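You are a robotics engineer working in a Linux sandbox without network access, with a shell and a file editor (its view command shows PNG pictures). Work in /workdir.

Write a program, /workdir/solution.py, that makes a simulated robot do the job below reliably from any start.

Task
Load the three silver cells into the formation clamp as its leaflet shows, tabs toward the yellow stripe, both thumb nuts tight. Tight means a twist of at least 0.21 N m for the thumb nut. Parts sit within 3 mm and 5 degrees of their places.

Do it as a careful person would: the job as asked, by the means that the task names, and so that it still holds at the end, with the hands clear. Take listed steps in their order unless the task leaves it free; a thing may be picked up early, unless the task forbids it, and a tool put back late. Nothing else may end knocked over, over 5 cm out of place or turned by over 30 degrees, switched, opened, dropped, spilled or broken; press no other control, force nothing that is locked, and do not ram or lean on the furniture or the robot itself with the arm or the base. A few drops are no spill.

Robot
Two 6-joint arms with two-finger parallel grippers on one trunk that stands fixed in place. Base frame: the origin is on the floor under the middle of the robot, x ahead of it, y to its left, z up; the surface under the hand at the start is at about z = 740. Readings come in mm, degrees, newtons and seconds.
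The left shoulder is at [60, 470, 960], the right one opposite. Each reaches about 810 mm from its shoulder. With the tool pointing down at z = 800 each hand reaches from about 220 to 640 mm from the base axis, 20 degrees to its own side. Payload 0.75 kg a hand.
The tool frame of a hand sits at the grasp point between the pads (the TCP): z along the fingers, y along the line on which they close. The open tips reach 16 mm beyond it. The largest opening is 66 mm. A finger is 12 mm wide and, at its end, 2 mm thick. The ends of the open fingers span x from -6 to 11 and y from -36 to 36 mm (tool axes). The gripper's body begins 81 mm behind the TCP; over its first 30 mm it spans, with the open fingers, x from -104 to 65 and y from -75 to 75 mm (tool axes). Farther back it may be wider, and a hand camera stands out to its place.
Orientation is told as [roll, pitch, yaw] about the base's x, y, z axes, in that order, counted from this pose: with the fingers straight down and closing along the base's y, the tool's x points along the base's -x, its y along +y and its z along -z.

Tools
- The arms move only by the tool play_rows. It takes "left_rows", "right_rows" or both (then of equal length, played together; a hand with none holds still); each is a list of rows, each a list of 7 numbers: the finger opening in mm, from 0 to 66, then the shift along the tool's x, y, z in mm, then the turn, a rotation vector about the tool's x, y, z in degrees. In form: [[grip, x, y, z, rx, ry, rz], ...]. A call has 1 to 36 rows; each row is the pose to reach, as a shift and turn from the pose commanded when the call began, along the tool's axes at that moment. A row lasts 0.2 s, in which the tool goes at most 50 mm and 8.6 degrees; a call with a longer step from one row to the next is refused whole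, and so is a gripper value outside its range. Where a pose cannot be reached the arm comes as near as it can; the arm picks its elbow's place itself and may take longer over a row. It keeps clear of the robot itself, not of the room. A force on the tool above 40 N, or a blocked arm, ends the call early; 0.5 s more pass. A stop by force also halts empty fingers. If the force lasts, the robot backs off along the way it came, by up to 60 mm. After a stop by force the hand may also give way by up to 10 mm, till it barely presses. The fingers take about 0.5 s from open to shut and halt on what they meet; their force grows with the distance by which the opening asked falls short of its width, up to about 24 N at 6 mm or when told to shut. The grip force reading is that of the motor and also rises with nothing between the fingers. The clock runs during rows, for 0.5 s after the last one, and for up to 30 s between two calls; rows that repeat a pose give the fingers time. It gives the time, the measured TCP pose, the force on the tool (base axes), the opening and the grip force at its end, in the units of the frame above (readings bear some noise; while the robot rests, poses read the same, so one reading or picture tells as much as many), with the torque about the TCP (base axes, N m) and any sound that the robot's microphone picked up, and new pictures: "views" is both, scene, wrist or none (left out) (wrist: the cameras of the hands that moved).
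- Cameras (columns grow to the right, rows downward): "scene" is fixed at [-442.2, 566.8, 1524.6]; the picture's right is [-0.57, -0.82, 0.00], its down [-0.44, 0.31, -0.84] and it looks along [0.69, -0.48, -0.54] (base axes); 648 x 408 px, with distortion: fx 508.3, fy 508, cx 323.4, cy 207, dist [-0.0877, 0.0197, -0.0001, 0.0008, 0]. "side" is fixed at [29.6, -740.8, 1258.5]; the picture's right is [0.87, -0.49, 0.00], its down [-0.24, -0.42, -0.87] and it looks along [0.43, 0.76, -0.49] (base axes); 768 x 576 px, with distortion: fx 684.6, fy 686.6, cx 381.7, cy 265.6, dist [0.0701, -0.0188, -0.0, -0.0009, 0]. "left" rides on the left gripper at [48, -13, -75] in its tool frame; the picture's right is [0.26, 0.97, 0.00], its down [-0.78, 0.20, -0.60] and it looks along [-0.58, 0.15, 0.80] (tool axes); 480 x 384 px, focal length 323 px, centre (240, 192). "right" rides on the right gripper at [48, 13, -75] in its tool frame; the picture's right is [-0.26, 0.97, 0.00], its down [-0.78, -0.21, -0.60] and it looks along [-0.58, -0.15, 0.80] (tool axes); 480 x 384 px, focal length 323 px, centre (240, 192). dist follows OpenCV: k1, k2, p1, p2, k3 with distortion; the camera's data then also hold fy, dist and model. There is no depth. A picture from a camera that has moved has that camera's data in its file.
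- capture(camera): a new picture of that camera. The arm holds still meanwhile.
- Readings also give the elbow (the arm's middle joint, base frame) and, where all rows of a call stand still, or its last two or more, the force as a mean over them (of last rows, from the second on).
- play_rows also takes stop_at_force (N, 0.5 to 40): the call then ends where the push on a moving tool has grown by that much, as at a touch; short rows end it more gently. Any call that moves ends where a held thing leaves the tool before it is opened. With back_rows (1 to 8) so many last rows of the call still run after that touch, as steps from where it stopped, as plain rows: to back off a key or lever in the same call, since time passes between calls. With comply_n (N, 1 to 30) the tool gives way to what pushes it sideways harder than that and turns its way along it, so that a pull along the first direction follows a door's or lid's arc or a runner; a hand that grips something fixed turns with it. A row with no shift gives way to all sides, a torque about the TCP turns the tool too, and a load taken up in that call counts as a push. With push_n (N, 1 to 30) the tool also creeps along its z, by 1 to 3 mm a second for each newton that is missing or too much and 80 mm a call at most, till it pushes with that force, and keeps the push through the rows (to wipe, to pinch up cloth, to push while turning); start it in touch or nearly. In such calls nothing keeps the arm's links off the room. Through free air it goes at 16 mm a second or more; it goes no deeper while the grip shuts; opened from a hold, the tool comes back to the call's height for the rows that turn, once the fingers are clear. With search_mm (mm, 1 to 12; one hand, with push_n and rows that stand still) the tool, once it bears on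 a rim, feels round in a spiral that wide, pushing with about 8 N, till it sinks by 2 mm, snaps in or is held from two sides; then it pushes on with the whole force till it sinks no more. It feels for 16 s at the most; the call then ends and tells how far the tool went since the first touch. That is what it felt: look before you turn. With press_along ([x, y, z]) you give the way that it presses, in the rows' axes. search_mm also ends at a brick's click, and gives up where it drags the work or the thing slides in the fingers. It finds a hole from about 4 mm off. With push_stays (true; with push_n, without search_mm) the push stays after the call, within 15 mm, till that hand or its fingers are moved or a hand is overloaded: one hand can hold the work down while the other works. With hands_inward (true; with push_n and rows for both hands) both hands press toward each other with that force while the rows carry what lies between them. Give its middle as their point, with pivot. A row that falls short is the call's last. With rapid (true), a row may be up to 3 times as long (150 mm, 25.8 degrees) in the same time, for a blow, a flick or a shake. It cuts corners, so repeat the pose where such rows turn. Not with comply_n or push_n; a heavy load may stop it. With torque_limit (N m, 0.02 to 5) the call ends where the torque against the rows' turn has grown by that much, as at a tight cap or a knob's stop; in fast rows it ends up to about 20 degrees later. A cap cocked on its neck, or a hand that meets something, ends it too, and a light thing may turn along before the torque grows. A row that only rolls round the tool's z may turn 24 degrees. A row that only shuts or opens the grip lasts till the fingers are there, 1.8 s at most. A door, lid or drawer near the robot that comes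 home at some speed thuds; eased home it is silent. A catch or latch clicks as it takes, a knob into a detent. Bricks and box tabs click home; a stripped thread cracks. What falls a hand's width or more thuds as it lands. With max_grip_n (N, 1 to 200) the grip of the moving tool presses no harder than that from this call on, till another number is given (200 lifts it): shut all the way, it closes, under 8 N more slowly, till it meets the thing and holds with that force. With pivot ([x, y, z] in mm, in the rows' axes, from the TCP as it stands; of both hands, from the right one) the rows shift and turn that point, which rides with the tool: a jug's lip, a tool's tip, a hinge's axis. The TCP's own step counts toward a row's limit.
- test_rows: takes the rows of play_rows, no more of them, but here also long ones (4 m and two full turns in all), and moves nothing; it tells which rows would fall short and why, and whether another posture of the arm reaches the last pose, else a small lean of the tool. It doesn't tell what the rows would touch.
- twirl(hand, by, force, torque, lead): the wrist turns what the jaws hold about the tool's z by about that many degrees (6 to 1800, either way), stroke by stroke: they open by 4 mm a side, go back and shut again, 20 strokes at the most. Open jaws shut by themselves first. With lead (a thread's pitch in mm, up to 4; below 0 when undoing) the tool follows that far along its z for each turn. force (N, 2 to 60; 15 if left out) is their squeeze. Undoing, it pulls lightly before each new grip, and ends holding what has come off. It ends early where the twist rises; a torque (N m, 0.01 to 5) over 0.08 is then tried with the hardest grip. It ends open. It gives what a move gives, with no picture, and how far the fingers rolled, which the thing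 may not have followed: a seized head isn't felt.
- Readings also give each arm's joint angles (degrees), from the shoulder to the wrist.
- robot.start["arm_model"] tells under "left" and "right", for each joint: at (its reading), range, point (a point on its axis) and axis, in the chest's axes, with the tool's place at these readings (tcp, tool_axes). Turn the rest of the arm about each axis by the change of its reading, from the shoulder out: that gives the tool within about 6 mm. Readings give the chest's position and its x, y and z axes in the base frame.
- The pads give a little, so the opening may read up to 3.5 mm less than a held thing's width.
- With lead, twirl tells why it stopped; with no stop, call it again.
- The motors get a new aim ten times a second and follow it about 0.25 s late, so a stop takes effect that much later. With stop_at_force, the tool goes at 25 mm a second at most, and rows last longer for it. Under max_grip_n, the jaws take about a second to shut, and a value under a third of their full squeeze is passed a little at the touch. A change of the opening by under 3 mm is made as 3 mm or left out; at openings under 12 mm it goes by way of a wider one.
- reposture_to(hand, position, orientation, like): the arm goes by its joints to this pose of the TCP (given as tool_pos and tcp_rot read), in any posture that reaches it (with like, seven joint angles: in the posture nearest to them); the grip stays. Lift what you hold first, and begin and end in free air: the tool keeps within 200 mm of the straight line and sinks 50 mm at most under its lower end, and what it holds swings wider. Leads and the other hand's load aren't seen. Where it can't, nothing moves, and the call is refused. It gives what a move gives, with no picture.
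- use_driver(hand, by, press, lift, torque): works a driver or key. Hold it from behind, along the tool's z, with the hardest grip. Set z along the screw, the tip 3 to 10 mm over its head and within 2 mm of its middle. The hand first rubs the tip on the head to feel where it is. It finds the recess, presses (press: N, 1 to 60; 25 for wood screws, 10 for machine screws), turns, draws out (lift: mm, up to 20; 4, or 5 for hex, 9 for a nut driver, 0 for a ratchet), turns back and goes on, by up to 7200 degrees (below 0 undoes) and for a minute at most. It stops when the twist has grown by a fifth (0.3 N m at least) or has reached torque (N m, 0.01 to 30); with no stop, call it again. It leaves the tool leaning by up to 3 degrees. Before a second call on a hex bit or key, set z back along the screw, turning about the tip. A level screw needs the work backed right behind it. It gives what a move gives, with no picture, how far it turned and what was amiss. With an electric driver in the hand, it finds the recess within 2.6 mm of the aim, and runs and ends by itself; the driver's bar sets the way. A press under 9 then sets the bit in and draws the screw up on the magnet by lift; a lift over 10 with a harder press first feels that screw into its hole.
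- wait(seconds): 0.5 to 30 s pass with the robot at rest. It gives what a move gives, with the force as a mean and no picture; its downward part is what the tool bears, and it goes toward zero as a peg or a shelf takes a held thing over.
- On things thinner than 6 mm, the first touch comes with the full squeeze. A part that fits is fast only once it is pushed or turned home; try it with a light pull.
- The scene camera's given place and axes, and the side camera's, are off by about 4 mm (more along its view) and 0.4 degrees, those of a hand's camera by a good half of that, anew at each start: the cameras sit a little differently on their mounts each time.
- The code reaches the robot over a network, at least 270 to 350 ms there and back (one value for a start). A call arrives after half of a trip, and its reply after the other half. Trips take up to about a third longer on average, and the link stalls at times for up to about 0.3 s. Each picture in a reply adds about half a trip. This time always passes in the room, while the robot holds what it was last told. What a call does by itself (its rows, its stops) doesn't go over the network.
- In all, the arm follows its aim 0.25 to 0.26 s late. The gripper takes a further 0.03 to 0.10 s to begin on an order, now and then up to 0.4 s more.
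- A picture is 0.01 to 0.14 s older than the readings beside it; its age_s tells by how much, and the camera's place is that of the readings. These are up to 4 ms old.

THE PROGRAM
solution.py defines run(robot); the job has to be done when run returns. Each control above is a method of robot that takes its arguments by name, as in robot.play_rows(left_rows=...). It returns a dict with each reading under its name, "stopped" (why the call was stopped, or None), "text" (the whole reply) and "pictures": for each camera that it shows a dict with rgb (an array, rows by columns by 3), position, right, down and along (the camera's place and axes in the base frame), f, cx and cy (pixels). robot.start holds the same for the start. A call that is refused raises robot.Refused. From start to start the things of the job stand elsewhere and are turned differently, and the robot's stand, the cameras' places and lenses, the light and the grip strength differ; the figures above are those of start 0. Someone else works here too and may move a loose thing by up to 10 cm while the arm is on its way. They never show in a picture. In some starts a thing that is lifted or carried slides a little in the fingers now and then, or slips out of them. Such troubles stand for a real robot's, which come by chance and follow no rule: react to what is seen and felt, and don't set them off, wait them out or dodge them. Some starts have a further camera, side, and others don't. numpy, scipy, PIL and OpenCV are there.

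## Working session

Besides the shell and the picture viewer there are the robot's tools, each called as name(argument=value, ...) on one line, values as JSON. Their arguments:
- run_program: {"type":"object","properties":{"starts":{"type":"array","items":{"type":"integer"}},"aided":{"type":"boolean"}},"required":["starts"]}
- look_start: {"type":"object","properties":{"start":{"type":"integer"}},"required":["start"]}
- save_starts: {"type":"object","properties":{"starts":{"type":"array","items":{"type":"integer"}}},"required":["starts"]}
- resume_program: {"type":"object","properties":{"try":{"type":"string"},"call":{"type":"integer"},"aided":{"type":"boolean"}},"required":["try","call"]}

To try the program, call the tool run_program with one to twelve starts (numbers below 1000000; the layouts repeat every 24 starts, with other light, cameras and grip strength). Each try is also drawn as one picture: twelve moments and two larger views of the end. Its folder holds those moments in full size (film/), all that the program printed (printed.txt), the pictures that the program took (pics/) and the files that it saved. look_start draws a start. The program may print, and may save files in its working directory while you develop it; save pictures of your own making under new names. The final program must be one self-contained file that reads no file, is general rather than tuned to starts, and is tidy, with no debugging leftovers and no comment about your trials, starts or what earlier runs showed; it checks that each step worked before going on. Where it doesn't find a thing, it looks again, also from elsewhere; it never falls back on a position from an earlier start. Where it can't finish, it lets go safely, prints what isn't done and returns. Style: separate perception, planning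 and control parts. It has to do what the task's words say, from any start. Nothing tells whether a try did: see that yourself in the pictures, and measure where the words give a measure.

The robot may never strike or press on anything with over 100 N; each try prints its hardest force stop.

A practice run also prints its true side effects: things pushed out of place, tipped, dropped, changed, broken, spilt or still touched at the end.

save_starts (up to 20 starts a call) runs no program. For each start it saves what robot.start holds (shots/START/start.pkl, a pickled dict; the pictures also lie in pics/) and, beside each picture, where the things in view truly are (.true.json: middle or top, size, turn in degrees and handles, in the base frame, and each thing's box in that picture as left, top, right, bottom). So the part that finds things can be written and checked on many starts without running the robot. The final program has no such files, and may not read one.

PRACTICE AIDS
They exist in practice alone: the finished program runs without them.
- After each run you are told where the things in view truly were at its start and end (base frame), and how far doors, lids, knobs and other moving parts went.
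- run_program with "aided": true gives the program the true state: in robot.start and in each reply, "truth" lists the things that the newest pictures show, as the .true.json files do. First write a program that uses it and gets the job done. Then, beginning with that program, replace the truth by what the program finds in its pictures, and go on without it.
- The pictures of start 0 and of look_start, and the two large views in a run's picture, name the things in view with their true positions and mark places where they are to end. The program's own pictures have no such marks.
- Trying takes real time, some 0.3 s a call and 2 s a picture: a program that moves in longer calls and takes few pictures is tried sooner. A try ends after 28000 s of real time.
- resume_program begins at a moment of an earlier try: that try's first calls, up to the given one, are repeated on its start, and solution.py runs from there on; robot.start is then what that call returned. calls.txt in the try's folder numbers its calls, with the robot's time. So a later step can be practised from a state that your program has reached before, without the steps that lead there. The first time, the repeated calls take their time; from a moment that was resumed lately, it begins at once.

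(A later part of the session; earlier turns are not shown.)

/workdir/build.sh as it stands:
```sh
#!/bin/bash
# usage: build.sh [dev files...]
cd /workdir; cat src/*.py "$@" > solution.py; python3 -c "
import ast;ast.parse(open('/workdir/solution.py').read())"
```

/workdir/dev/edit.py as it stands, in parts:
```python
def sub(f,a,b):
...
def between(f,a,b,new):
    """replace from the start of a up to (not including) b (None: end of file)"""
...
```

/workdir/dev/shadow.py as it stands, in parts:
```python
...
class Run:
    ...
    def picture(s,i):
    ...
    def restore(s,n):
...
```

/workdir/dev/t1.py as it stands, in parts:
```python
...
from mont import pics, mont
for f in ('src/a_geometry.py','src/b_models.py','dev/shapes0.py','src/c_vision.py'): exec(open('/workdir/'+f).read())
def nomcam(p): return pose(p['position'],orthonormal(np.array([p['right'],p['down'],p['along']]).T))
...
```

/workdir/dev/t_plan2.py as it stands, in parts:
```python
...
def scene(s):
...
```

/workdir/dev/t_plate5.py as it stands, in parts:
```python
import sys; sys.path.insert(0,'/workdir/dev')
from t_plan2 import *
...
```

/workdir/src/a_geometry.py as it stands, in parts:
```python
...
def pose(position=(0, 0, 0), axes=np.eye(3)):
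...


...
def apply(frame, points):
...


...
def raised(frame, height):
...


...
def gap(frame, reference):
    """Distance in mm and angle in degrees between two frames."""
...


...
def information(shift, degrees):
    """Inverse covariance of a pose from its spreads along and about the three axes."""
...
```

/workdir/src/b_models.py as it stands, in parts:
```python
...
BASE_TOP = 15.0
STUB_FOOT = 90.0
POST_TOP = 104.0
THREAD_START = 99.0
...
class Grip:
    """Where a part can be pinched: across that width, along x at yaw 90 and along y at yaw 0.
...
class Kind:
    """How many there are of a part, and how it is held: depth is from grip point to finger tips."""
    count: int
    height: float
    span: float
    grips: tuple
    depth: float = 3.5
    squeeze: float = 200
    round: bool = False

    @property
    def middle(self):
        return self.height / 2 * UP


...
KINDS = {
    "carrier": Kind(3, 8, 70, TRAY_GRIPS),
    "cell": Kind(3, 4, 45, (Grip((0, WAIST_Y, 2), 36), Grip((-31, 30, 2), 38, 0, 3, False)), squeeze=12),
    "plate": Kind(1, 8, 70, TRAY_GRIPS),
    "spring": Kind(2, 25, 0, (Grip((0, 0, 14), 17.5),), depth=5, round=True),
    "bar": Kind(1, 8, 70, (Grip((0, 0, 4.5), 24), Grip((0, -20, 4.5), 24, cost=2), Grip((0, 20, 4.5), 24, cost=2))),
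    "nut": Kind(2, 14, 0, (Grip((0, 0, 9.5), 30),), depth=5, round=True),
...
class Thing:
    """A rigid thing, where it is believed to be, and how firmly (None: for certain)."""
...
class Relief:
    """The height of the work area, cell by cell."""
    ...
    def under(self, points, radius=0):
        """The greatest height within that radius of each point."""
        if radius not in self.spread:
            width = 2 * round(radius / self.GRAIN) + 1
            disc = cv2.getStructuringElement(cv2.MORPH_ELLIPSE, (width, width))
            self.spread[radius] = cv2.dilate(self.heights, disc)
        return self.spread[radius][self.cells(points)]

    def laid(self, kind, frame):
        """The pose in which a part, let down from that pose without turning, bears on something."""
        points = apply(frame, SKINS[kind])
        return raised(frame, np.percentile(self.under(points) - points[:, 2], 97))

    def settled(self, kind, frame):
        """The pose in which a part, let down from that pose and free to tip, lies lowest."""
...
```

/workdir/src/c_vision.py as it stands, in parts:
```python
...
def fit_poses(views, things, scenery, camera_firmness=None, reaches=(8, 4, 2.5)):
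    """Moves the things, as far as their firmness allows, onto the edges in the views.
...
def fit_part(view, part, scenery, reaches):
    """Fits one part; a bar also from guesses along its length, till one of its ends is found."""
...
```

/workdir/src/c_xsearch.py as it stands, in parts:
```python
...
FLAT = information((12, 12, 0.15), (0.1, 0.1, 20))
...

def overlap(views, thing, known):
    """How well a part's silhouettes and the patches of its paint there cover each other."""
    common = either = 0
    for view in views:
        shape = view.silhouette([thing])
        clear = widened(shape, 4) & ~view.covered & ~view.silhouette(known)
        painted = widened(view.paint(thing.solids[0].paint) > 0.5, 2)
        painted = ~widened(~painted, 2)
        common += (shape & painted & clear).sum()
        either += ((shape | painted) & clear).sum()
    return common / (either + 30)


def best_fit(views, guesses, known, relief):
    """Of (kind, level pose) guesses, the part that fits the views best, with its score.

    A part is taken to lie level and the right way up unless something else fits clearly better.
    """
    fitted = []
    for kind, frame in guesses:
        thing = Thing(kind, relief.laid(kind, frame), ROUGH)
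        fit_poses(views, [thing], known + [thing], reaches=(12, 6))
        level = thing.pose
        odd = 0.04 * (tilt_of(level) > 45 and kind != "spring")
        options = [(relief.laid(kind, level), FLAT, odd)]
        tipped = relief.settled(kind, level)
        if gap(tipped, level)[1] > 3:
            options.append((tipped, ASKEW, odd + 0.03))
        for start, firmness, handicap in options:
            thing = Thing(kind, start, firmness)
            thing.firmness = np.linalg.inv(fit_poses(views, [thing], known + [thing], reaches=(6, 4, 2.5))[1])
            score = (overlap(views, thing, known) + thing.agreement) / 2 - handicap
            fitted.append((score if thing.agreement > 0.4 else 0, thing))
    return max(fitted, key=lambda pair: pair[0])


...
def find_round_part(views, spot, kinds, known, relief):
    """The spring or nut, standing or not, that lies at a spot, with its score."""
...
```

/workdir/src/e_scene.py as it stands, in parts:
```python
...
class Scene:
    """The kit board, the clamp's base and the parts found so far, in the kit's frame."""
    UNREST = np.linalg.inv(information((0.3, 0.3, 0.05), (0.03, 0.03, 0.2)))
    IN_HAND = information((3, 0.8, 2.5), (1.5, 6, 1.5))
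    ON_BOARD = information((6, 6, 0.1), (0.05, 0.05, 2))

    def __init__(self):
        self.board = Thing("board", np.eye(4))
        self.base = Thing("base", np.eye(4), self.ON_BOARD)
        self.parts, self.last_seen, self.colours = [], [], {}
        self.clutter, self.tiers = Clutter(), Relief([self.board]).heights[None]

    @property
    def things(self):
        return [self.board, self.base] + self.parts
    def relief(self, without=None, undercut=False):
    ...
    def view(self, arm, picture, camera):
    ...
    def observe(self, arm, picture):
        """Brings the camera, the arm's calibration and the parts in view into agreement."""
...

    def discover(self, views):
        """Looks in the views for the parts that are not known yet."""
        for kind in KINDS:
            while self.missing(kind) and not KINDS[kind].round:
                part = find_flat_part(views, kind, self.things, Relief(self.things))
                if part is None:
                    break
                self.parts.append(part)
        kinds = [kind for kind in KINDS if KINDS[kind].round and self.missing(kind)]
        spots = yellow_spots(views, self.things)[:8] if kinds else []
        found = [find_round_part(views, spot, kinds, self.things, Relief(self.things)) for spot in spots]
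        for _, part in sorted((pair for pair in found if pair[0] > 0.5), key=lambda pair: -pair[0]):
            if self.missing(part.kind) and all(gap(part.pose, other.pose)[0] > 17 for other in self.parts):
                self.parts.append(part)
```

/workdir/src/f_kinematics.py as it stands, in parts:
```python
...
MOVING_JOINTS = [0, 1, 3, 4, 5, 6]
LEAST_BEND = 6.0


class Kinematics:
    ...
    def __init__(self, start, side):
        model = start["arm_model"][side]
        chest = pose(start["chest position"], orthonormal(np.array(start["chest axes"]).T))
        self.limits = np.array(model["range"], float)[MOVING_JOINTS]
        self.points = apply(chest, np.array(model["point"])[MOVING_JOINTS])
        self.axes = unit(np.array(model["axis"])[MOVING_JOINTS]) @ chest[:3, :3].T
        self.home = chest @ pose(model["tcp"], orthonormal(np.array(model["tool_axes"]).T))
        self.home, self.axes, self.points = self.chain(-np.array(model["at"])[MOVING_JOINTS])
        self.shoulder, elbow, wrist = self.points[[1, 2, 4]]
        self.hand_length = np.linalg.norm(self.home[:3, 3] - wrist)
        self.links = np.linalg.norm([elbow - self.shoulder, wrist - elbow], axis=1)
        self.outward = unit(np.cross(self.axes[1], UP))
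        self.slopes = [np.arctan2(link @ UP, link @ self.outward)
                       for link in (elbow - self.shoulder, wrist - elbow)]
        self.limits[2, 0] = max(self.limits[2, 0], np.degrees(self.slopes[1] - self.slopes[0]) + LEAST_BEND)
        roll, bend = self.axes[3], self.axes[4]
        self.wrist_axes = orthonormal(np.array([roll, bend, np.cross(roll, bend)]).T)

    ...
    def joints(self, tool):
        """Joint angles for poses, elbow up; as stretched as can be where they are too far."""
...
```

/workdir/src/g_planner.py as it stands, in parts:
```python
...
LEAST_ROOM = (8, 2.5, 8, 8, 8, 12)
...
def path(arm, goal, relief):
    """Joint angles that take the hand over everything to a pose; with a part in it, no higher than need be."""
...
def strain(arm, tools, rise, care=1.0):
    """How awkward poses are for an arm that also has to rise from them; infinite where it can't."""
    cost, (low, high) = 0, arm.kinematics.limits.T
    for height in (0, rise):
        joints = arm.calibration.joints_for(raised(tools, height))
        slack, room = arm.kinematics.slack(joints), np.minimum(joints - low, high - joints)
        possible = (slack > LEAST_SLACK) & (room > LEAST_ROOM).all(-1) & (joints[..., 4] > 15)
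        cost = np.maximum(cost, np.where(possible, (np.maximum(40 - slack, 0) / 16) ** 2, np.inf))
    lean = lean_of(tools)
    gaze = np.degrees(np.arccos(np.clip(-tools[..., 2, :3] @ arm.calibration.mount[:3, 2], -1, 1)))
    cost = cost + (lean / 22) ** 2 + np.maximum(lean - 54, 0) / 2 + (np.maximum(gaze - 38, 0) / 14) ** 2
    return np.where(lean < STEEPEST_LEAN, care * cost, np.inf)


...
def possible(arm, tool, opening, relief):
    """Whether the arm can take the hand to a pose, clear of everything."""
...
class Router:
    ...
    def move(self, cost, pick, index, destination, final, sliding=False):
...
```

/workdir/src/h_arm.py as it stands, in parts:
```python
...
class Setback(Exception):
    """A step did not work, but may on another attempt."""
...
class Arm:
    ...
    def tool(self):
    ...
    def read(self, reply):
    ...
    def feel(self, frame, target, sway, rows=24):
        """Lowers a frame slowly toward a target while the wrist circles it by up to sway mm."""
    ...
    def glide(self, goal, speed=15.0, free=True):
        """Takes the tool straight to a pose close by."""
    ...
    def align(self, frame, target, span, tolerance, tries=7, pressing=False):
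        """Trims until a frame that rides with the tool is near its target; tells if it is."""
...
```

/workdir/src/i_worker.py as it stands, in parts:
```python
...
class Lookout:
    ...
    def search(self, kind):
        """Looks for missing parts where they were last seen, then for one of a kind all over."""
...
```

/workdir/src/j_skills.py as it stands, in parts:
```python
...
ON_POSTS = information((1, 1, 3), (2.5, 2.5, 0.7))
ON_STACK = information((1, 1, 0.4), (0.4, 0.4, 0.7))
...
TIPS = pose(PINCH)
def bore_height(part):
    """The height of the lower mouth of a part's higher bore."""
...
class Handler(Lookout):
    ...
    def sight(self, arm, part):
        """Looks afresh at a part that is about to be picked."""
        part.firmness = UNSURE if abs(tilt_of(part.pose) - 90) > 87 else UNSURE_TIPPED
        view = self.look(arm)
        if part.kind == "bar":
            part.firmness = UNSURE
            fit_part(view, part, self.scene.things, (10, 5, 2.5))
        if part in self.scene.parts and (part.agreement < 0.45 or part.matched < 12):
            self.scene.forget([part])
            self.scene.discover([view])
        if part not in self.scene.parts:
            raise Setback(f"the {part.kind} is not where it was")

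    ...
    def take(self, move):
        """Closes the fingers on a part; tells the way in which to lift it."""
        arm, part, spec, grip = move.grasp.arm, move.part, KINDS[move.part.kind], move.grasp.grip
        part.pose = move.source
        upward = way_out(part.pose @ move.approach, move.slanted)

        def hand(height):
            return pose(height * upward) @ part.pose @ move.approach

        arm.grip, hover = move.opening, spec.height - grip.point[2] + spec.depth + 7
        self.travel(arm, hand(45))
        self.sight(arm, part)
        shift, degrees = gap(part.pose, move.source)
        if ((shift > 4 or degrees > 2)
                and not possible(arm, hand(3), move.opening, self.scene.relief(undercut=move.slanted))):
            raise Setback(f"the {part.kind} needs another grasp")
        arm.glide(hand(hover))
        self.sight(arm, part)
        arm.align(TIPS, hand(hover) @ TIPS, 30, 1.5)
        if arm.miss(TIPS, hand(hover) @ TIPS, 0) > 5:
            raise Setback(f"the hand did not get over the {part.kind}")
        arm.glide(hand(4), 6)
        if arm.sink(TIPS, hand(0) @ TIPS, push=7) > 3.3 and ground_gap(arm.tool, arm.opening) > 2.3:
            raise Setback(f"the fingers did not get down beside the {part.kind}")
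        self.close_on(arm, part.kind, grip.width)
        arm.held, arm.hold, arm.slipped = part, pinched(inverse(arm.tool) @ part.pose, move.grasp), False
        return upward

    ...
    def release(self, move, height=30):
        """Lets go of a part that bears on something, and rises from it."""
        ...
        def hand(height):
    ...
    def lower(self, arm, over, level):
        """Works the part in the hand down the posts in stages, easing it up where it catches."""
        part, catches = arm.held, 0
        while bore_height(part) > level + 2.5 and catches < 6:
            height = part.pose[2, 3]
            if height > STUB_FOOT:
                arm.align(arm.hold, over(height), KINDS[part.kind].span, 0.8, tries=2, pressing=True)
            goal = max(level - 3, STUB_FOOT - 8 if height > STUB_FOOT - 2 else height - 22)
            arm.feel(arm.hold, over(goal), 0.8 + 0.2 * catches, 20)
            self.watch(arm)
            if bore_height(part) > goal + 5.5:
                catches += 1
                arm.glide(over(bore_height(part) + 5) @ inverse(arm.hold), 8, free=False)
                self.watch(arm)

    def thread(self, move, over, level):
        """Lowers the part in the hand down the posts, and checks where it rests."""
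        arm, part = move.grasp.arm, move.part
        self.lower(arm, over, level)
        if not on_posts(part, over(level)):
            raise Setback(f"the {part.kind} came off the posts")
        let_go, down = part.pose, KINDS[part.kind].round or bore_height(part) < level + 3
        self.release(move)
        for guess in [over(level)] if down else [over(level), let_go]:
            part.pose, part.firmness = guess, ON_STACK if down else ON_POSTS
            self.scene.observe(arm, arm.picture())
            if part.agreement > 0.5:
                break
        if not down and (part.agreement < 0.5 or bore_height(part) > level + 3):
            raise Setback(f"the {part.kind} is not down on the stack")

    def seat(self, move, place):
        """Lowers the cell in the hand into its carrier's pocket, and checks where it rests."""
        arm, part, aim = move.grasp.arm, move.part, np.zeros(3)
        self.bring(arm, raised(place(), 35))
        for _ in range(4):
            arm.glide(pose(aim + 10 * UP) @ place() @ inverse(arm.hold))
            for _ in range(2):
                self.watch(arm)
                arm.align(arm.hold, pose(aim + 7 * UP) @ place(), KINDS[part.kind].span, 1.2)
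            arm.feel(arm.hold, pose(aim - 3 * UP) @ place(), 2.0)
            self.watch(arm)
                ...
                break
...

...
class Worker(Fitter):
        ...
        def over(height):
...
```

View /workdir/pics/m.png

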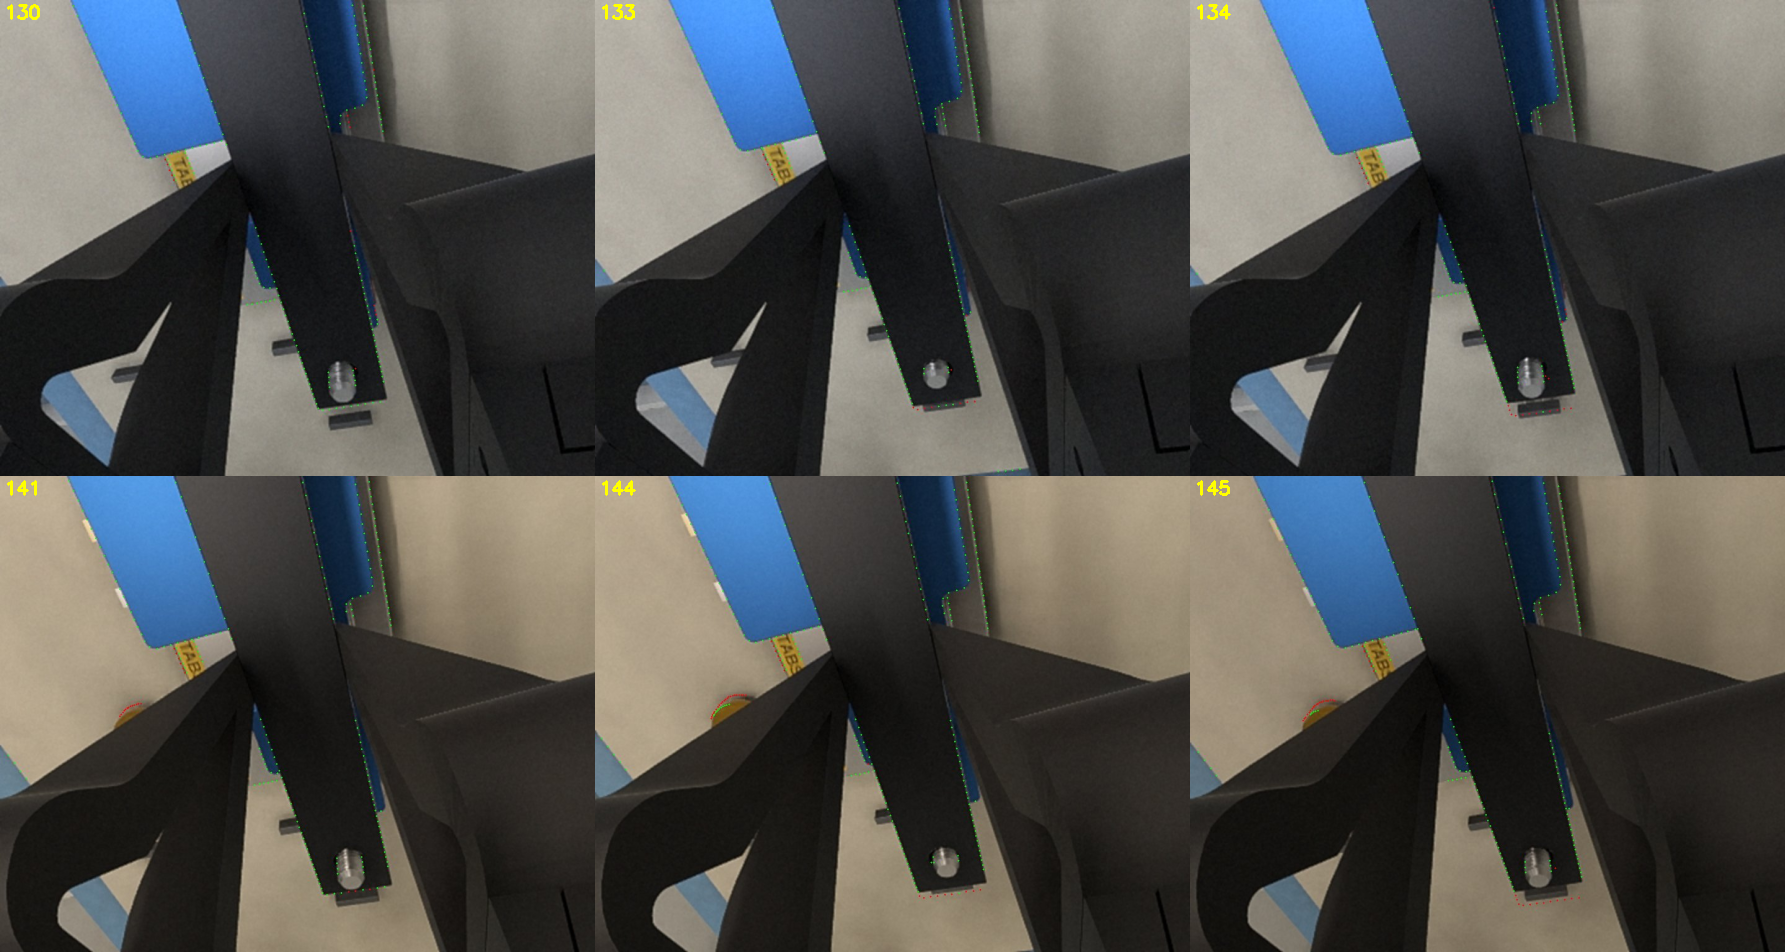

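```bash
cd /workdir && python3 - <<'E'
import glob,re
for d in sorted(glob.glob('runs/03[67]_*')):
    lines=open(d+'/log.txt').read().split('\n'); res=[]; cur=None; last=None
    for l in lines:
        m=re.search(r'plan === (\w+) ',l)
        if m:
            cur=m.group(1)
            if cur=='bar': res=[]
            if cur=='nut': res.append('N')
        m=re.search(r'feel .* z=([0-9.]+)',l)
        if m and cur=='bar': res=['feel '+m.group(1)]
        m=re.search(r'\|.* bar\((\S+) (\S+) (\S+) y(\S+) t(\S+)\)',l)
        if m and cur in('bar','nut') and len(res)<16: res.append('%s/%s'%(m.group(3),m.group(5)))
    w=[re.search(r'h=([0-9.]+)',l).group(1) for l in lines if 'swing_back' in l]
    print(d[5:],' '.join(res))
E
```

```text
036_start72 feel 86.6 86.8/0.6 N N 86.2/0.2 86.2/0.2 86.2/0.2 86.5/0.2 86.5/0.3 86.5/0.3 86.5/0.3 86.5/0.3 86.5/0.3 86.5/0.3 86.5/0.3 86.5/0.3 N N
036_start73 feel 85.2 85.1/1.5 N 84.6/0.2 84.5/0.1 84.5/0.0 84.3/0.1 84.3/0.1 84.3/0.2 84.3/0.2 84.3/0.2 84.3/0.2 84.3/0.2 84.3/0.2 84.3/0.2 84.3/0.2 N N N
036_start74 feel 87.1 86.9/0.7 N 85.9/0.2 86.0/0.2 85.7/0.0 85.9/0.2 85.8/0.3 85.6/0.5 85.4/0.6 85.3/0.7 85.2/0.8 85.0/0.9 84.9/1.0 84.8/1.1 84.7/1.1 N
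036_start75 feel 84.5 84.6/0.5 N N 84.9/0.1 84.8/0.1 84.8/0.1 84.5/0.1 84.5/0.2 84.4/0.2 84.4/0.3 84.4/0.3 84.3/0.3 84.3/0.3 84.3/0.4 84.3/0.4 N
036_start76 feel 85.3 85.4/1.1 N 85.4/0.2 85.1/0.1 85.0/0.2 85.0/0.2 84.9/0.2 84.8/0.2 84.8/0.2 84.7/0.2 84.7/0.3 84.7/0.3 84.7/0.3 84.7/0.3 84.7/0.3 N
036_start77 feel 84.4 84.4/0.4 N N N 84.8/0.1 84.8/0.2 84.8/0.2 84.8/0.2 84.6/0.2 84.6/0.2 84.6/0.3 84.6/0.3 84.5/0.3 84.5/0.3 84.5/0.3 N N
036_start78 feel 85.0 84.9/0.2 N 84.9/0.2 84.6/0.5 84.6/0.4 84.7/0.4 84.7/0.5 N N 84.9/0.7 84.9/0.6 84.9/0.6 84.8/0.5 84.8/0.5 84.8/0.5
036_start79 feel 84.6 84.9/0.8 N 84.9/0.2 84.8/0.1 84.8/0.1 84.7/0.1 84.6/0.1 84.6/0.2 84.6/0.2 84.6/0.2 84.6/0.2 84.6/0.2 84.6/0.2 84.6/0.2 84.6/0.2 N
036_start80 feel 86.9 87.8/1.0 89.8/0.4 N N 85.1/1.5 85.1/1.3 85.1/1.3 83.9/4.3 83.8/4.3 83.8/4.3 83.7/4.2 83.7/4.1 83.7/4.0 83.7/4.0 83.6/4.0 N N
036_start81 feel 86.6 86.8/0.6 N 85.8/0.2 85.9/0.2 85.7/0.1 85.5/0.1 85.3/0.2 85.2/0.3 85.1/0.4 84.8/0.6 84.9/0.6 84.9/0.6 84.9/0.6 84.6/0.8 84.5/0.9 N
036_start82 feel 84.4 84.7/0.9 N N 84.8/0.1 84.8/0.1 84.8/0.1 84.5/0.3 84.4/0.3 84.4/0.3 84.4/0.3 84.4/0.3 84.4/0.3 84.4/0.3 84.4/0.3 84.3/0.3 N N
036_start83 feel 85.1 84.5/0.6 N N N 84.8/0.1 84.7/0.2 84.7/0.3 84.6/0.3 84.6/0.3 84.6/0.3 84.6/0.4 84.6/0.4 84.6/0.4 84.5/0.4 84.5/0.4 N
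037_start60 
037_start61 feel 85.4 85.4/1.0 N N 85.8/0.8 85.9/0.8 85.9/0.8 85.7/1.2 85.6/1.2 85.6/1.2 85.6/1.2 85.6/1.3 85.6/1.3 85.6/1.3 85.5/1.3 85.5/1.3 N
037_start62 feel 87.0 87.1/0.3 N N 86.1/0.3 86.1/0.3 86.1/0.3 86.1/0.3 86.1/0.6 86.2/0.5 86.1/0.6 86.0/0.6 85.9/0.7 85.9/0.7 N N
037_start63 feel 87.7 87.6/0.2 90.4/0.4 N 85.1/0.8 83.9/2.5 84.4/1.5 84.5/1.7 84.5/1.8 84.5/1.8 84.5/1.8 84.5/1.9 84.5/1.9 84.5/1.9 84.5/1.9 84.5/1.9 N
037_start64 feel 85.0 84.9/0.3 N 85.0/0.0 84.9/0.0 84.9/0.0 84.8/0.1 84.8/0.1 84.8/0.1 84.8/0.1 84.8/0.1 84.8/0.1 84.8/0.1 84.5/0.3 84.4/0.3 84.3/0.4 N N
037_start65 feel 85.7 85.8/0.9 N N N 85.1/0.0 85.1/0.0 85.1/0.1 85.1/0.1 84.9/0.1 84.8/0.2 84.8/0.2 84.8/0.2 84.8/0.3 84.7/0.3 84.7/0.3 N N
037_start66 feel 86.1 85.7/1.2 N N 85.7/0.7 85.8/0.7 85.7/0.7 85.4/0.8 85.2/0.8 85.2/0.8 85.2/0.9 85.2/0.9 85.1/0.9 85.1/0.9 85.1/0.9 85.1/1.0 N N N
037_start67 feel 84.7 84.9/0.1 N 85.4/0.2 85.4/0.3 85.2/0.4 85.3/0.4 85.2/0.4 85.1/0.5 85.0/0.5 84.9/0.6 N 84.7/0.4 84.7/0.4 84.6/0.3 84.5/0.3
037_start68 feel 87.3 87.2/0.1 N 86.3/0.5 86.4/0.6 86.5/0.5 86.5/0.5 86.5/0.5 86.5/0.5 86.5/0.5 86.4/0.4 86.4/0.4 86.4/0.4 86.4/0.4 86.4/0.4 86.4/0.4 N
037_start69 feel 85.5 85.6/1.4 N N 84.8/0.1 84.8/0.2 84.8/0.3 84.7/0.3 84.5/0.3 84.5/0.3 84.5/0.3 84.4/0.3 84.4/0.3 84.4/0.3 84.4/0.3 84.4/0.4 N
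037_start70 feel 87.1 87.1/0.4 N 86.1/0.6 86.1/0.6 86.2/0.5 86.2/0.5 86.2/0.5 86.1/0.4 86.0/0.3 85.9/0.3 85.8/0.2 85.7/0.2 85.6/0.2 85.5/0.2 85.5/0.3 N N
037_start71 feel 84.6 84.5/0.1 N 85.0/0.2 85.0/0.2 84.8/0.2 84.8/0.2 84.8/0.2 84.8/0.2 84.7/0.2 84.7/0.2 84.7/0.2 84.8/0.2 84.8/0.2 84.8/0.2 84.8/0.2 N
```

```bash
cd /workdir && python3 - <<'E'
import glob,re
for d in sorted(glob.glob('runs/03[3467]_*')):
    try: lines=open(d+'/log.txt').read().split('\n')
    except: continue
    res=[]; cur=None; lastlook=None; feel=[]
    for l in lines:
        m=re.search(r'plan === (\w+) .*final (\w+)',l)
        if 'CKPT' in l and cur=='spring':
            res.append('%s %s'%(' '.join(feel),re.findall(r'spr (\d+/\d+)',lastlook.split('|')[0]))); cur=None
        if m: cur=m.group(1); feel=[]
        if ' look ' in l: lastlook=l
        m=re.search(r'feel .* z=([0-9.]+)',l)
        if m: feel.append('%.0f'%float(m.group(1)))
    print(d[5:],' | '.join(res).replace("'",""))
E
cat dev/shadow.py | head -60; cat dev/edit.py
```

```text
033_start36 94 89 66 58 [57/58] | 95 82 60 [56/60, 58/58]
033_start37 93 87 84 82 62 58 [58/68] | 96 81 60 [59/60, 58/59]
033_start38 94 80 58 [58/66] | 94 83 60 [54/61, 58/58]
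033_start39 100 [52/57] | 98 84 85 79 85 79 86 79 68 60 [48/59]
033_start40 97 80 59 [63/68] | 98 88 88 88 84 60 [59/60, 55/58]
033_start41 98 87 67 58 [39/68] | 99 88 85 66 60 [56/58]
033_start42 98 86 62 57 [53/65] | 95 84 61 [58/58]
033_start43 
033_start44 94 80 59 [58/58] | 96 82 60 [57/58, 57/60]
033_start45 98 84 62 59 [58/59] | 95 82 62 [57/57]
033_start46 104 64 58 [58/58] | 97 82 59 [61/61, 58/58]
033_start47 96 80 60 [58/58] | 96 90 90 90 91 91 91 [58/60, 35/38]
034_start48 96 82 60 [47/47]
034_start49 105 86 87 67 58 [46/46] | 96 82 60 [45/50, 58/59]
034_start50 100 85 81 82 83 84 86 64 59 [57/62]
034_start51 94 83 59 [46/46] | 97 84 65 62 [55/58]
034_start52 103 [45/49] | 96 83 60 [58/58]
034_start53 94 87 66 63 62 [54/68] | 97 87 87 79 74 71 58 60 [54/58]
034_start54 98 84 63 61 [56/58, 40/40] | 98 83 62 60 [57/60, 58/58]
034_start55 95 82 60 [58/68] | 96 [39/39]
034_start56 95 83 60 [58/58] | 102 [56/57]
034_start57 94 80 58 [59/65] | 94 85 61 [21/25, 57/58]
034_start58 
034_start59 95 79 58 [38/38] | 103 94 80 61 [47/51]
036_start72 94 82 60 [47/50] | 103 94 88 88 87 61 [46/46]
036_start73 97 86 84 87 62 58 [56/66] | 96 87 87 78 66 58 [57/58, 45/60]
036_start74 97 91 80 61 60 [51/58] | 96 86 66 60 [66/68]
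036_start75 93 80 60 [57/58] | 97 89 86 84 64 62 62 62 [56/58]
036_start76 93 82 59 [60/63] | 95 83 63 62 62 [56/57]
036_start77 96 86 83 69 58 [57/68] | 95 83 62 59 [58/58]
036_start78 99 80 59 [57/60] | 97 83 61 [58/58, 50/50]
036_start79 95 81 59 [55/57] | 95 82 61 [60/67]
036_start80 95 82 60 [58/58] | 96 88 83 64 61 [54/58]
036_start81 94 87 82 84 62 58 [46/68] | 95 80 58 [56/58]
036_start82 95 81 60 [63/63] | 95 87 81 61 [57/57]
036_start83 96 83 61 [58/60] | 95 88 81 60 [57/57]
037_start60 94 81 57 [56/60] | 96 84 70 53 [23/24, 38/68]
037_start61 98 87 83 87 68 60 [46/46] | 96 81 59 [57/61, 57/58]
037_start62 94 81 58 [46/46] | 95 87 60 [54/58]
037_start63 94 81 61 [57/59] | 96 84 65 61 [59/60]
037_start64 96 81 59 [68/68] | 96 89 84 62 61 [58/58, 45/50]
037_start65 97 84 64 63 63 60 [46/46] | 97 83 64 62 [57/58]
037_start66 97 83 62 59 [66/66] | 94 81 61 [57/57]
037_start67 103 [57/57] | 104 95 77 59 [56/59]
037_start68 94 81 61 [57/58] | 96 92 91 85 61 [57/58, 56/60]
037_start69 96 82 60 [56/57] | 98 82 63 [56/58]
037_start70 97 80 63 62 62 [56/57] | 96 81 60 [58/58, 57/60]
037_start71 96 87 61 58 [57/58] | 98 82 61 [59/60, 58/58]
"""Feeds a run's logged replies to a restored worker (no decisions)."""
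import sys,pickle,glob,io,zlib,numpy as np,cv2
sys.path.insert(0,'/workdir'); np.set_printoptions(suppress=True,linewidth=160,precision=2)
import solution as S
from solution import *
def fp(T): return '(%.1f %.1f %.1f y%.1f t%.1f)'%(*T[:3,3],yaw_of(T),tilt_of(T))
def upgrade(w):
    sc=w.scene
    if hasattr(sc,'tiers'): sc.tiers=sc.tiers.astype(np.float32); return
    if not hasattr(sc,'clutter') or not hasattr(sc.clutter,'looks'): sc.clutter=Clutter(); sc.tiers=Relief([sc.board]).heights[None]; return
    sc.clutter.table=None; sc.tiers=np.maximum(sc.clutter.tiers(),np.maximum(Relief([sc.board]).heights,trunk_heights(w.arms[0])))
class Run:
    def __init__(s,run):
        s.dir='/workdir/runs/'+run; s.log=pickle.load(open(s.dir+'/calls.pkl','rb'))
        s.pics=[p for p in sorted(glob.glob(s.dir+'/pics/*.png')+glob.glob(s.dir+'/pics/*.jpg'),key=lambda p:int(p.split('/')[-1].split('_')[0])) if not p.split('/')[-1].startswith('000')]
        s.n={}; k=0
        for i,(n,kw,res) in enumerate(s.log):
            if n=='capture': s.n[i]=k; k+=1
        s.pics=s.pics[-k:] or [p for p in sorted(glob.glob(s.dir+'/raw/*')) if not p.split('/')[-1].startswith('000') and not p.endswith('json')][-k:]
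    def picture(s,i):
        side=s.log[i][1]['camera']; p=dict(s.log[i][2]['pictures'][side]); p['rgb']=(cv2.imread(s.pics[s.n[i]]) if s.pics else s.from_overlay(s.n[i]+1))[:,:,::-1].copy(); return side,p
    def from_overlay(s,k):
        im=cv2.imread(s.dir+'/ov_%03d.jpg'%k); return cv2.resize(cv2.medianBlur(im,7),None,fx=.5,fy=.5,interpolation=cv2.INTER_AREA)
    def restore(s,n):
        class U(pickle.Unpickler):
            def persistent_load(u,p): return None if p=='robot' else getattr(S,p)
        w=U(io.BytesIO(zlib.decompress(open(s.dir+'/ck_%04d.bin'%n,'rb').read()))).load(); upgrade(w); return w
    def feed(s,w,a,b,after=None):
        for i in range(a+1,b+1):
            n,kw,res=s.log[i]
            if n=='capture':
                side,p=s.picture(i); arm=[x for x in w.arms if x.side==side][0]; v=w.scene.observe(arm,p)
                if after: after(i,arm,v)
            else:
                for arm in w.arms:
                    if arm.side+'_rows' in kw: arm.read(res)
def sub(f,a,b):
    f=f if '/' in f else '/workdir/src/'+f
    s=open(f).read(); assert s.count(a)==1,(f,s.count(a),a); open(f,'w').write(s.replace(a,b))
def between(f,a,b,new):
    """replace from the start of a up to (not including) b (None: end of file)"""
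    f=f if '/' in f else '/workdir/src/'+f
    s=open(f).read(); assert s.count(a)==1,(f,s.count(a),a); i=s.index(a); j=len(s) if b is None else s.index(b,i+1); open(f,'w').write(s[:i]+new+s[j:])
```

```bash
cd /workdir && cat > dev/t_perch.py <<'E'
import sys; sys.path.insert(0,'/workdir/dev')
from shadow import *
import re,os
for d in sorted(glob.glob('/workdir/runs/03[67]_*'))+['/workdir/runs/033_start47','/workdir/runs/033_start41']:
    r=Run(os.path.basename(d)); out=[]
    cks=[int(m.group(1)) for m in re.finditer(r"CKPT (\d+) \(('spring', -70|'bar')",open(d+'/log.txt').read())]
    for n in cks:
        try: w=r.restore(n)
        except Exception as e: out.append(repr(e)[:40]); continue
        if r.log[n][0]!='capture': out.append('?'); continue
        side,p=r.picture(n); arm=[a for a in w.arms if a.side==side][0]; sc=w.scene
        v=sc.view(arm,p,arm.tool@arm.calibration.mount)
        part=min([q for q in sc.parts if q.kind=='spring' and q.placed],key=lambda q:q.pose[1,3])
        others=[t for t in sc.things if t is not part]; res=[]
        for z in (59.5,87.5):
            t=Thing('spring',raised(part.pose,z-part.pose[2,3]),ON_POSTS if z>60 else ON_STACK); fit_poses([v],[t],others+[t],reaches=(10,5,2.5)); res.append('%d/%d=%.2f(z%.0f)'%(t.matched,t.expected,t.agreement,t.pose[2,3]))
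        out.append(' vs '.join(res))
    print(os.path.basename(d),' | '.join(out),flush=True)
E
./build.sh && python3 dev/t_perch.py
```

```text
036_start72 47/50=0.94(z60) vs 33/67=0.49(z79) | 44/44=1.00(z60) vs 34/62=0.55(z86)
036_start73 57/67=0.85(z59) vs 30/61=0.49(z85) | 57/58=0.98(z59) vs 13/68=0.19(z83)
036_start74 52/57=0.91(z59) vs 38/68=0.56(z78) | 66/68=0.97(z60) vs 36/58=0.62(z86)
036_start75 57/58=0.98(z59) vs 35/64=0.55(z81) | 55/58=0.95(z60) vs 39/68=0.57(z80)
036_start76 59/63=0.94(z60) vs 29/68=0.43(z86) | 54/57=0.95(z59) vs 31/68=0.46(z79)
036_start77 57/68=0.84(z59) vs 35/56=0.62(z86) | 58/58=1.00(z59) vs 18/67=0.27(z87)
036_start78 57/59=0.97(z60) vs 35/68=0.51(z83) | 58/58=1.00(z59) vs 19/68=0.28(z82)
036_start79 55/58=0.95(z59) vs 35/68=0.51(z79) | 60/66=0.91(z60) vs 35/68=0.51(z83)
036_start80 58/58=1.00(z60) vs 27/57=0.47(z85) | 54/57=0.95(z59) vs 20/68=0.29(z85)
036_start81 57/68=0.84(z59) vs 32/56=0.57(z86) | 56/58=0.97(z59) vs 16/68=0.24(z83)
036_start82 61/61=1.00(z59) vs 26/52=0.50(z86) | 57/57=1.00(z59) vs 21/65=0.32(z83)
036_start83 59/61=0.97(z59) vs 30/68=0.44(z84) | 57/57=1.00(z59) vs 16/68=0.24(z91)
037_start60 56/60=0.93(z60) vs 38/68=0.56(z81) | 40/68=0.59(z60) vs 57/68=0.84(z86)
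037_start61 46/46=1.00(z60) vs 30/46=0.65(z69) | 57/58=0.98(z59) vs 15/68=0.22(z84)
037_start62 46/46=1.00(z59) vs 38/68=0.56(z85) | 54/58=0.93(z59) vs 15/62=0.24(z88)
037_start63 57/59=0.97(z60) vs 23/68=0.34(z88) | 58/60=0.97(z60) vs 27/68=0.40(z86)
037_start64 68/68=1.00(z60) vs 37/68=0.54(z86) | 58/58=1.00(z59) vs 15/68=0.22(z83)
037_start65 46/46=1.00(z60) vs 46/46=1.00(z63) | 57/58=0.98(z59) vs 18/65=0.28(z86)
037_start66 67/67=1.00(z59) vs 36/68=0.53(z85) | 57/57=1.00(z59) vs 21/68=0.31(z85)
037_start67 57/57=1.00(z60) vs 16/68=0.24(z90) | 56/59=0.95(z59) vs 13/68=0.19(z81)
037_start68 57/58=0.98(z60) vs 25/68=0.37(z80) | 57/58=0.98(z60) vs 21/68=0.31(z83)
037_start69 55/57=0.96(z60) vs 41/68=0.60(z81) | 56/58=0.97(z59) vs 21/68=0.31(z84)
037_start70 56/58=0.97(z60) vs 22/65=0.34(z90) | 58/58=1.00(z59) vs 18/66=0.27(z83)
037_start71 57/58=0.98(z60) vs 19/68=0.28(z83) | 58/58=1.00(z59) vs 16/68=0.24(z84)
033_start47 58/58=1.00(z60) vs 36/68=0.53(z78) | 58/59=0.98(z60) vs 41/68=0.60(z79)
033_start41 52/64=0.81(z59) vs 29/58=0.50(z84) | 56/57=0.98(z59) vs 18/63=0.29(z88)
```

```bash
cd /workdir && diff -r src bak/s9 && cat > /tmp/e1.py <<'E'
import sys; sys.path.insert(0,'/workdir/dev')
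from edit import *
# models
sub('b_models.py','STUB_FOOT = 90.0\n','SHOULDER = 87.5\nSTUB_FOOT = 90.0\n')
sub('b_models.py','''    """How many there are of a part, and how it is held: depth is from grip point to finger tips."""
''','''    """How many there are of a part, and how it is held.

    depth is from grip point to finger tips; slack is how far above its place the part may be let go.
    """
''')
sub('b_models.py','''    squeeze: float = 200
    round: bool = False
''','''    squeeze: float = 200
    slack: float = 2.5
    round: bool = False
''')
sub('b_models.py','''Grip((0, -20, 4.5), 24, cost=2), Grip((0, 20, 4.5), 24, cost=2))),''','''*(Grip((0, y, 4.5), 24, cost=2) for y in (-20, 20))), slack=4.5),''')
sub('b_models.py','''        """The greatest height within that radius of each point."""
        if radius not in self.spread:
            width = 2 * round(radius / self.GRAIN) + 1
            disc = cv2.getStructuringElement(cv2.MORPH_ELLIPSE, (width, width))
            self.spread[radius] = cv2.dilate(self.heights, disc)
''','''        """The greatest height within that radius of each point; the least for a radius below zero."""
        if radius not in self.spread:
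            width = 2 * round(abs(radius) / self.GRAIN) + 1
            disc = cv2.getStructuringElement(cv2.MORPH_ELLIPSE, (width, width))
            self.spread[radius] = (cv2.dilate if radius > 0 else cv2.erode)(self.heights, disc)
''')
sub('b_models.py','''    def laid(self, kind, frame):''','''    def laid(self, kind, frame, radius=0):''')
sub('b_models.py','np.percentile(self.under(points) - points','np.percentile(self.under(points, radius) - points')
# search
sub('c_xsearch.py','''def overlap(views, thing, known):
    """How well a part's silhouettes and the patches of its paint there cover each other."""
''','''def fitness(views, thing, known):
    """How well a fitted part's edges agree, and its silhouettes and the patches of its paint cover each other."""
''')
sub('c_xsearch.py','    return common / (either + 30)\n','    return (common / (either + 30) + thing.agreement) / 2\n')
sub('c_xsearch.py','score = (overlap(views, thing, known) + thing.agreement) / 2 - handicap','score = fitness(views, thing, known) - handicap')
sub('c_xsearch.py','''        options = [(relief.laid(kind, level), FLAT, odd)]
        tipped = relief.settled(kind, level)
''','''        on_top, beside = (relief.laid(kind, level, radius) for radius in (0, -6))
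        options, tipped = [(on_top, FLAT, odd)], relief.settled(kind, level)
        if KINDS[kind].round and gap(on_top, beside)[0] > 2:
            options.append((beside, FLAT, odd + 0.02))
''')
# scene
sub('e_scene.py','''    def discover(self, views):''','''    def reconsider(self, part, view):
        """Takes a round part to stand or lie another way, if that fits a view clearly better."""
        others = [thing for thing in self.things if thing is not part]
        middle = apply(part.pose, KINDS[part.kind].middle)
        score, rival = find_round_part([view], middle, [part.kind], others, Relief(others))
        if score > max(0.5, fitness([view], part, others) + 0.1):
            part.pose, part.expected, part.matched = rival.pose, rival.expected, rival.matched

    def perched(self, spring, view):
        """Whether a spring that should be down on the plate has rather caught on its post's shoulder."""
        rival = Thing("spring", raised(spring.pose, SHOULDER - spring.pose[2, 3]), self.ON_SHOULDER)
        fit_poses([view], [rival], [rival if thing is spring else thing for thing in self.things], reaches=(10, 5, 2.5))
        if rival.agreement < spring.agreement + 0.1:
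            return False
        spring.pose = rival.pose
        return True

    def discover(self, views):''')
sub('e_scene.py','''(0.05, 0.05, 2))
''','''(0.05, 0.05, 2))
    ON_SHOULDER = information((1, 1, 1), (2.5, 2.5, 1))
''')
# kinematics
sub('f_kinematics.py','LEAST_BEND = 6.0\n','# The elbow and the wrist stay bent by so much, since they could snap through to their other side.\nLEAST_BEND = 6.0\nLEAST_WRIST_BEND = 7.0\n')
sub('f_kinematics.py','''        roll, bend = self.axes[3], self.axes[4]
''','''        self.limits[4, 0] = LEAST_WRIST_BEND
        roll, bend = self.axes[3], self.axes[4]
''')
sub('g_planner.py',''' & (room > LEAST_ROOM).all(-1) & (joints[..., 4] > 15)''',''' & (room > LEAST_ROOM).all(-1)''')
# skills
sub('j_skills.py','''            fit_part(view, part, self.scene.things, (10, 5, 2.5))
        if part in''','''            fit_part(view, part, self.scene.things, (10, 5, 2.5))
        if KINDS[part.kind].round and part.agreement < 0.75:
            self.scene.reconsider(part, view)
        if part in''')
between('j_skills.py','''        shift, degrees = gap(part.pose, move.source)''','''        arm.align(TIPS, hand(hover)''','''        seen, (shift, degrees) = part.pose, gap(part.pose, move.source)
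        if degrees > 20 or ((shift > 4 or degrees > 2) and not possible(
                arm, hand(3), move.opening, self.scene.relief(undercut=move.slanted))):
            raise Setback(f"the {part.kind} needs another grasp")
        arm.glide(hand(hover))
        self.sight(arm, part)
        if gap(part.pose, seen)[1] > 12:
            raise Setback(f"the {part.kind} does not lie as it seemed to")
''')
sub('j_skills.py','''        part, catches = arm.held, 0
        while bore_height(part) > level + 2.5 and catches < 6:''','''        part, catches = arm.held, 0
        enough = level + KINDS[part.kind].slack
        while bore_height(part) > enough and catches < 6:''')
sub('j_skills.py','if bore_height(part) > goal + 5.5:','if bore_height(part) > max(goal + 5.5, enough):')
between('j_skills.py','''        let_go, down = part.pose''','''    def seat(''','''        highest = level + KINDS[part.kind].slack + 0.5
        let_go, down = part.pose, KINDS[part.kind].round or bore_height(part) < highest
        self.release(move)
        for guess in [over(level)] if down else [over(level), let_go]:
            part.pose, part.firmness = guess, ON_STACK if down else ON_POSTS
            view = self.scene.observe(arm, arm.picture())
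            if part.agreement > 0.5:
                break
        if part.kind == "spring" and (self.scene.perched(part, view) or part.agreement < 0.3):
            raise Setback("the spring is not down on the plate")
        if not down and (part.agreement < 0.5 or bore_height(part) > highest):
            raise Setback(f"the {part.kind} is not down on the stack")

''')
E
python3 /tmp/e1.py && ./build.sh && grep -n "overlap(" src/*.py dev/*.py | head; cat dev/smoke.py | head -80
```

```text
dev/t_plate2.py:9:t=Thing('plate',lv,FLAT); fit_poses(V,[t],sc.things+[t],reaches=(6,4,2.5)); print(fp(t.pose),t.matched,t.expected,overlap(V,t,sc.things))
dev/t_plate2.py:10:print(overlap(V,p,sc.things))
"""Runs the control code (devlog build) against an ideal kinematic robot with perception stubbed, to catch slips of the pen."""
import sys,os,time,shutil; sys.path.insert(0,'/workdir/dev')
os.makedirs('/tmp/smoke%s'%sys.argv[1],exist_ok=True); os.chdir('/tmp/smoke%s'%sys.argv[1])
from t_plan2 import *
w,V=scene(sys.argv[1]); rng=np.random.default_rng(int(sys.argv[2]) if len(sys.argv)>2 else 0); P_FAIL=float(sys.argv[3]) if len(sys.argv)>3 else 0
class Replay:
    class Refused(Exception): pass
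    def __init__(s):
        s.start=dict(w.arms[0].reply); s.start['pictures']={}; s.t=0; s.state=dict(s.start); s.n=0
        for a in w.arms:
            for k in ('_tool_pos','_tcp_rot'): s.state[a.side+k]=a.reply[a.side+k]
    def capture(s,camera): s.t+=.6; return {'pictures':{camera:{'rgb':None}}}
    def play_rows(s,**kw):
        side='left' if 'left_rows' in kw else 'right'; a=[x for x in w.arms if x.side==side][0]; rows=np.array(kw[side+'_rows']); assert 1<=len(rows)<=36
        d=np.diff(np.vstack([np.zeros(7),rows]),axis=0); k=3 if kw.get('rapid') else 1
        R=Rotation.from_rotvec(np.radians(np.vstack([np.zeros(3),rows[:,4:]]))); dr=np.degrees((R[:-1].inv()*R[1:]).magnitude())
        if np.linalg.norm(d[:,1:4],axis=1).max()>50*k or dr.max()>8.6*k: print('  long row',dr.max().round(1),np.linalg.norm(d[:,1:4],axis=1).max().round(),kw.keys())
        s.t+=.2*len(rows)+.85
        T=a.kinematics.tool(a.command)@pose(rows[-1,1:4],rotation(np.radians(rows[-1,4:]))); q=a.kinematics.joints(T); lead=np.clip(q-a.joints,a.SAG-a.PLAY/2,a.SAG+a.PLAY/2)
        T=a.kinematics.tool(q-lead); st=s.state=dict(s.state); st[side+'_tool_pos']=T[:3,3].tolist(); st[side+'_tcp_rot']=Rotation.from_matrix(T[:3,:3]@FINGERS_DOWN.T).as_euler('xyz',degrees=True).tolist()
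        g=rows[-1,0]; st[side+'_gripper_width']=g if g>0 else WIDTH[0]-.5; st['stopped']=None; st['text']=''; st['time_s']=s.t
        nuts=[p for p in w.scene.parts if p.kind=='nut' and np.linalg.norm(p.pose[:3,3]-apply(a.tool,PINCH))<25]
        seated=g==0 and nuts and counted_height(nuts[0])<90
        st[side+'_wrist_torque']=(-(0.45 if seated else 0.1)*T[:3,2]).tolist()
        if seated and kw.get('torque_limit'): st['stopped']='torque'; st[side+'_tool_pos']=a.reply[side+'_tool_pos']; st[side+'_tcp_rot']=a.reply[side+'_tcp_rot']
        elif rng.random()<P_FAIL: st['stopped']='the held thing left the tool' if a.held and rng.random()<.5 else 'force'
        return st
WIDTH=[0]; _c=Handler.close_on
def close_on(self,arm,kind,width): WIDTH[0]=width; _c(self,arm,kind,width)
Handler.close_on=close_on
def observe(self,arm,picture):
    for t in self.things: t.expected=t.matched=100
    arm.read(arm.reply); return V[0]
Scene.observe=observe; LOST=[]; _f=Scene.forget
def forget(self,parts): _f(self,parts); LOST.extend(parts)
def discover(self,views):
    while LOST:
        p=LOST.pop(); sp=free_spots(p.kind,self.relief(),np.eye(4)); sp=sp[sp[:,0,3]<60]; p.pose=sp[rng.integers(len(sp))]; self.parts.append(p)
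Scene.forget=forget; Scene.discover=discover; Scene.find_clamp=lambda s,v:None; Scene.follow_held=None
Lookout.survey=lambda s:None
R=Replay(); S.Worker=Worker
def _init(self,robot):
    self.__dict__=w.__dict__; self.robot=robot
    for a in self.arms: a.robot=robot; a.reset_command()
Worker.__init__=_init
t=time.time(); S.run(R); print('sim %.0f s, real %.0f s'%(R.t,time.time()-t))
```

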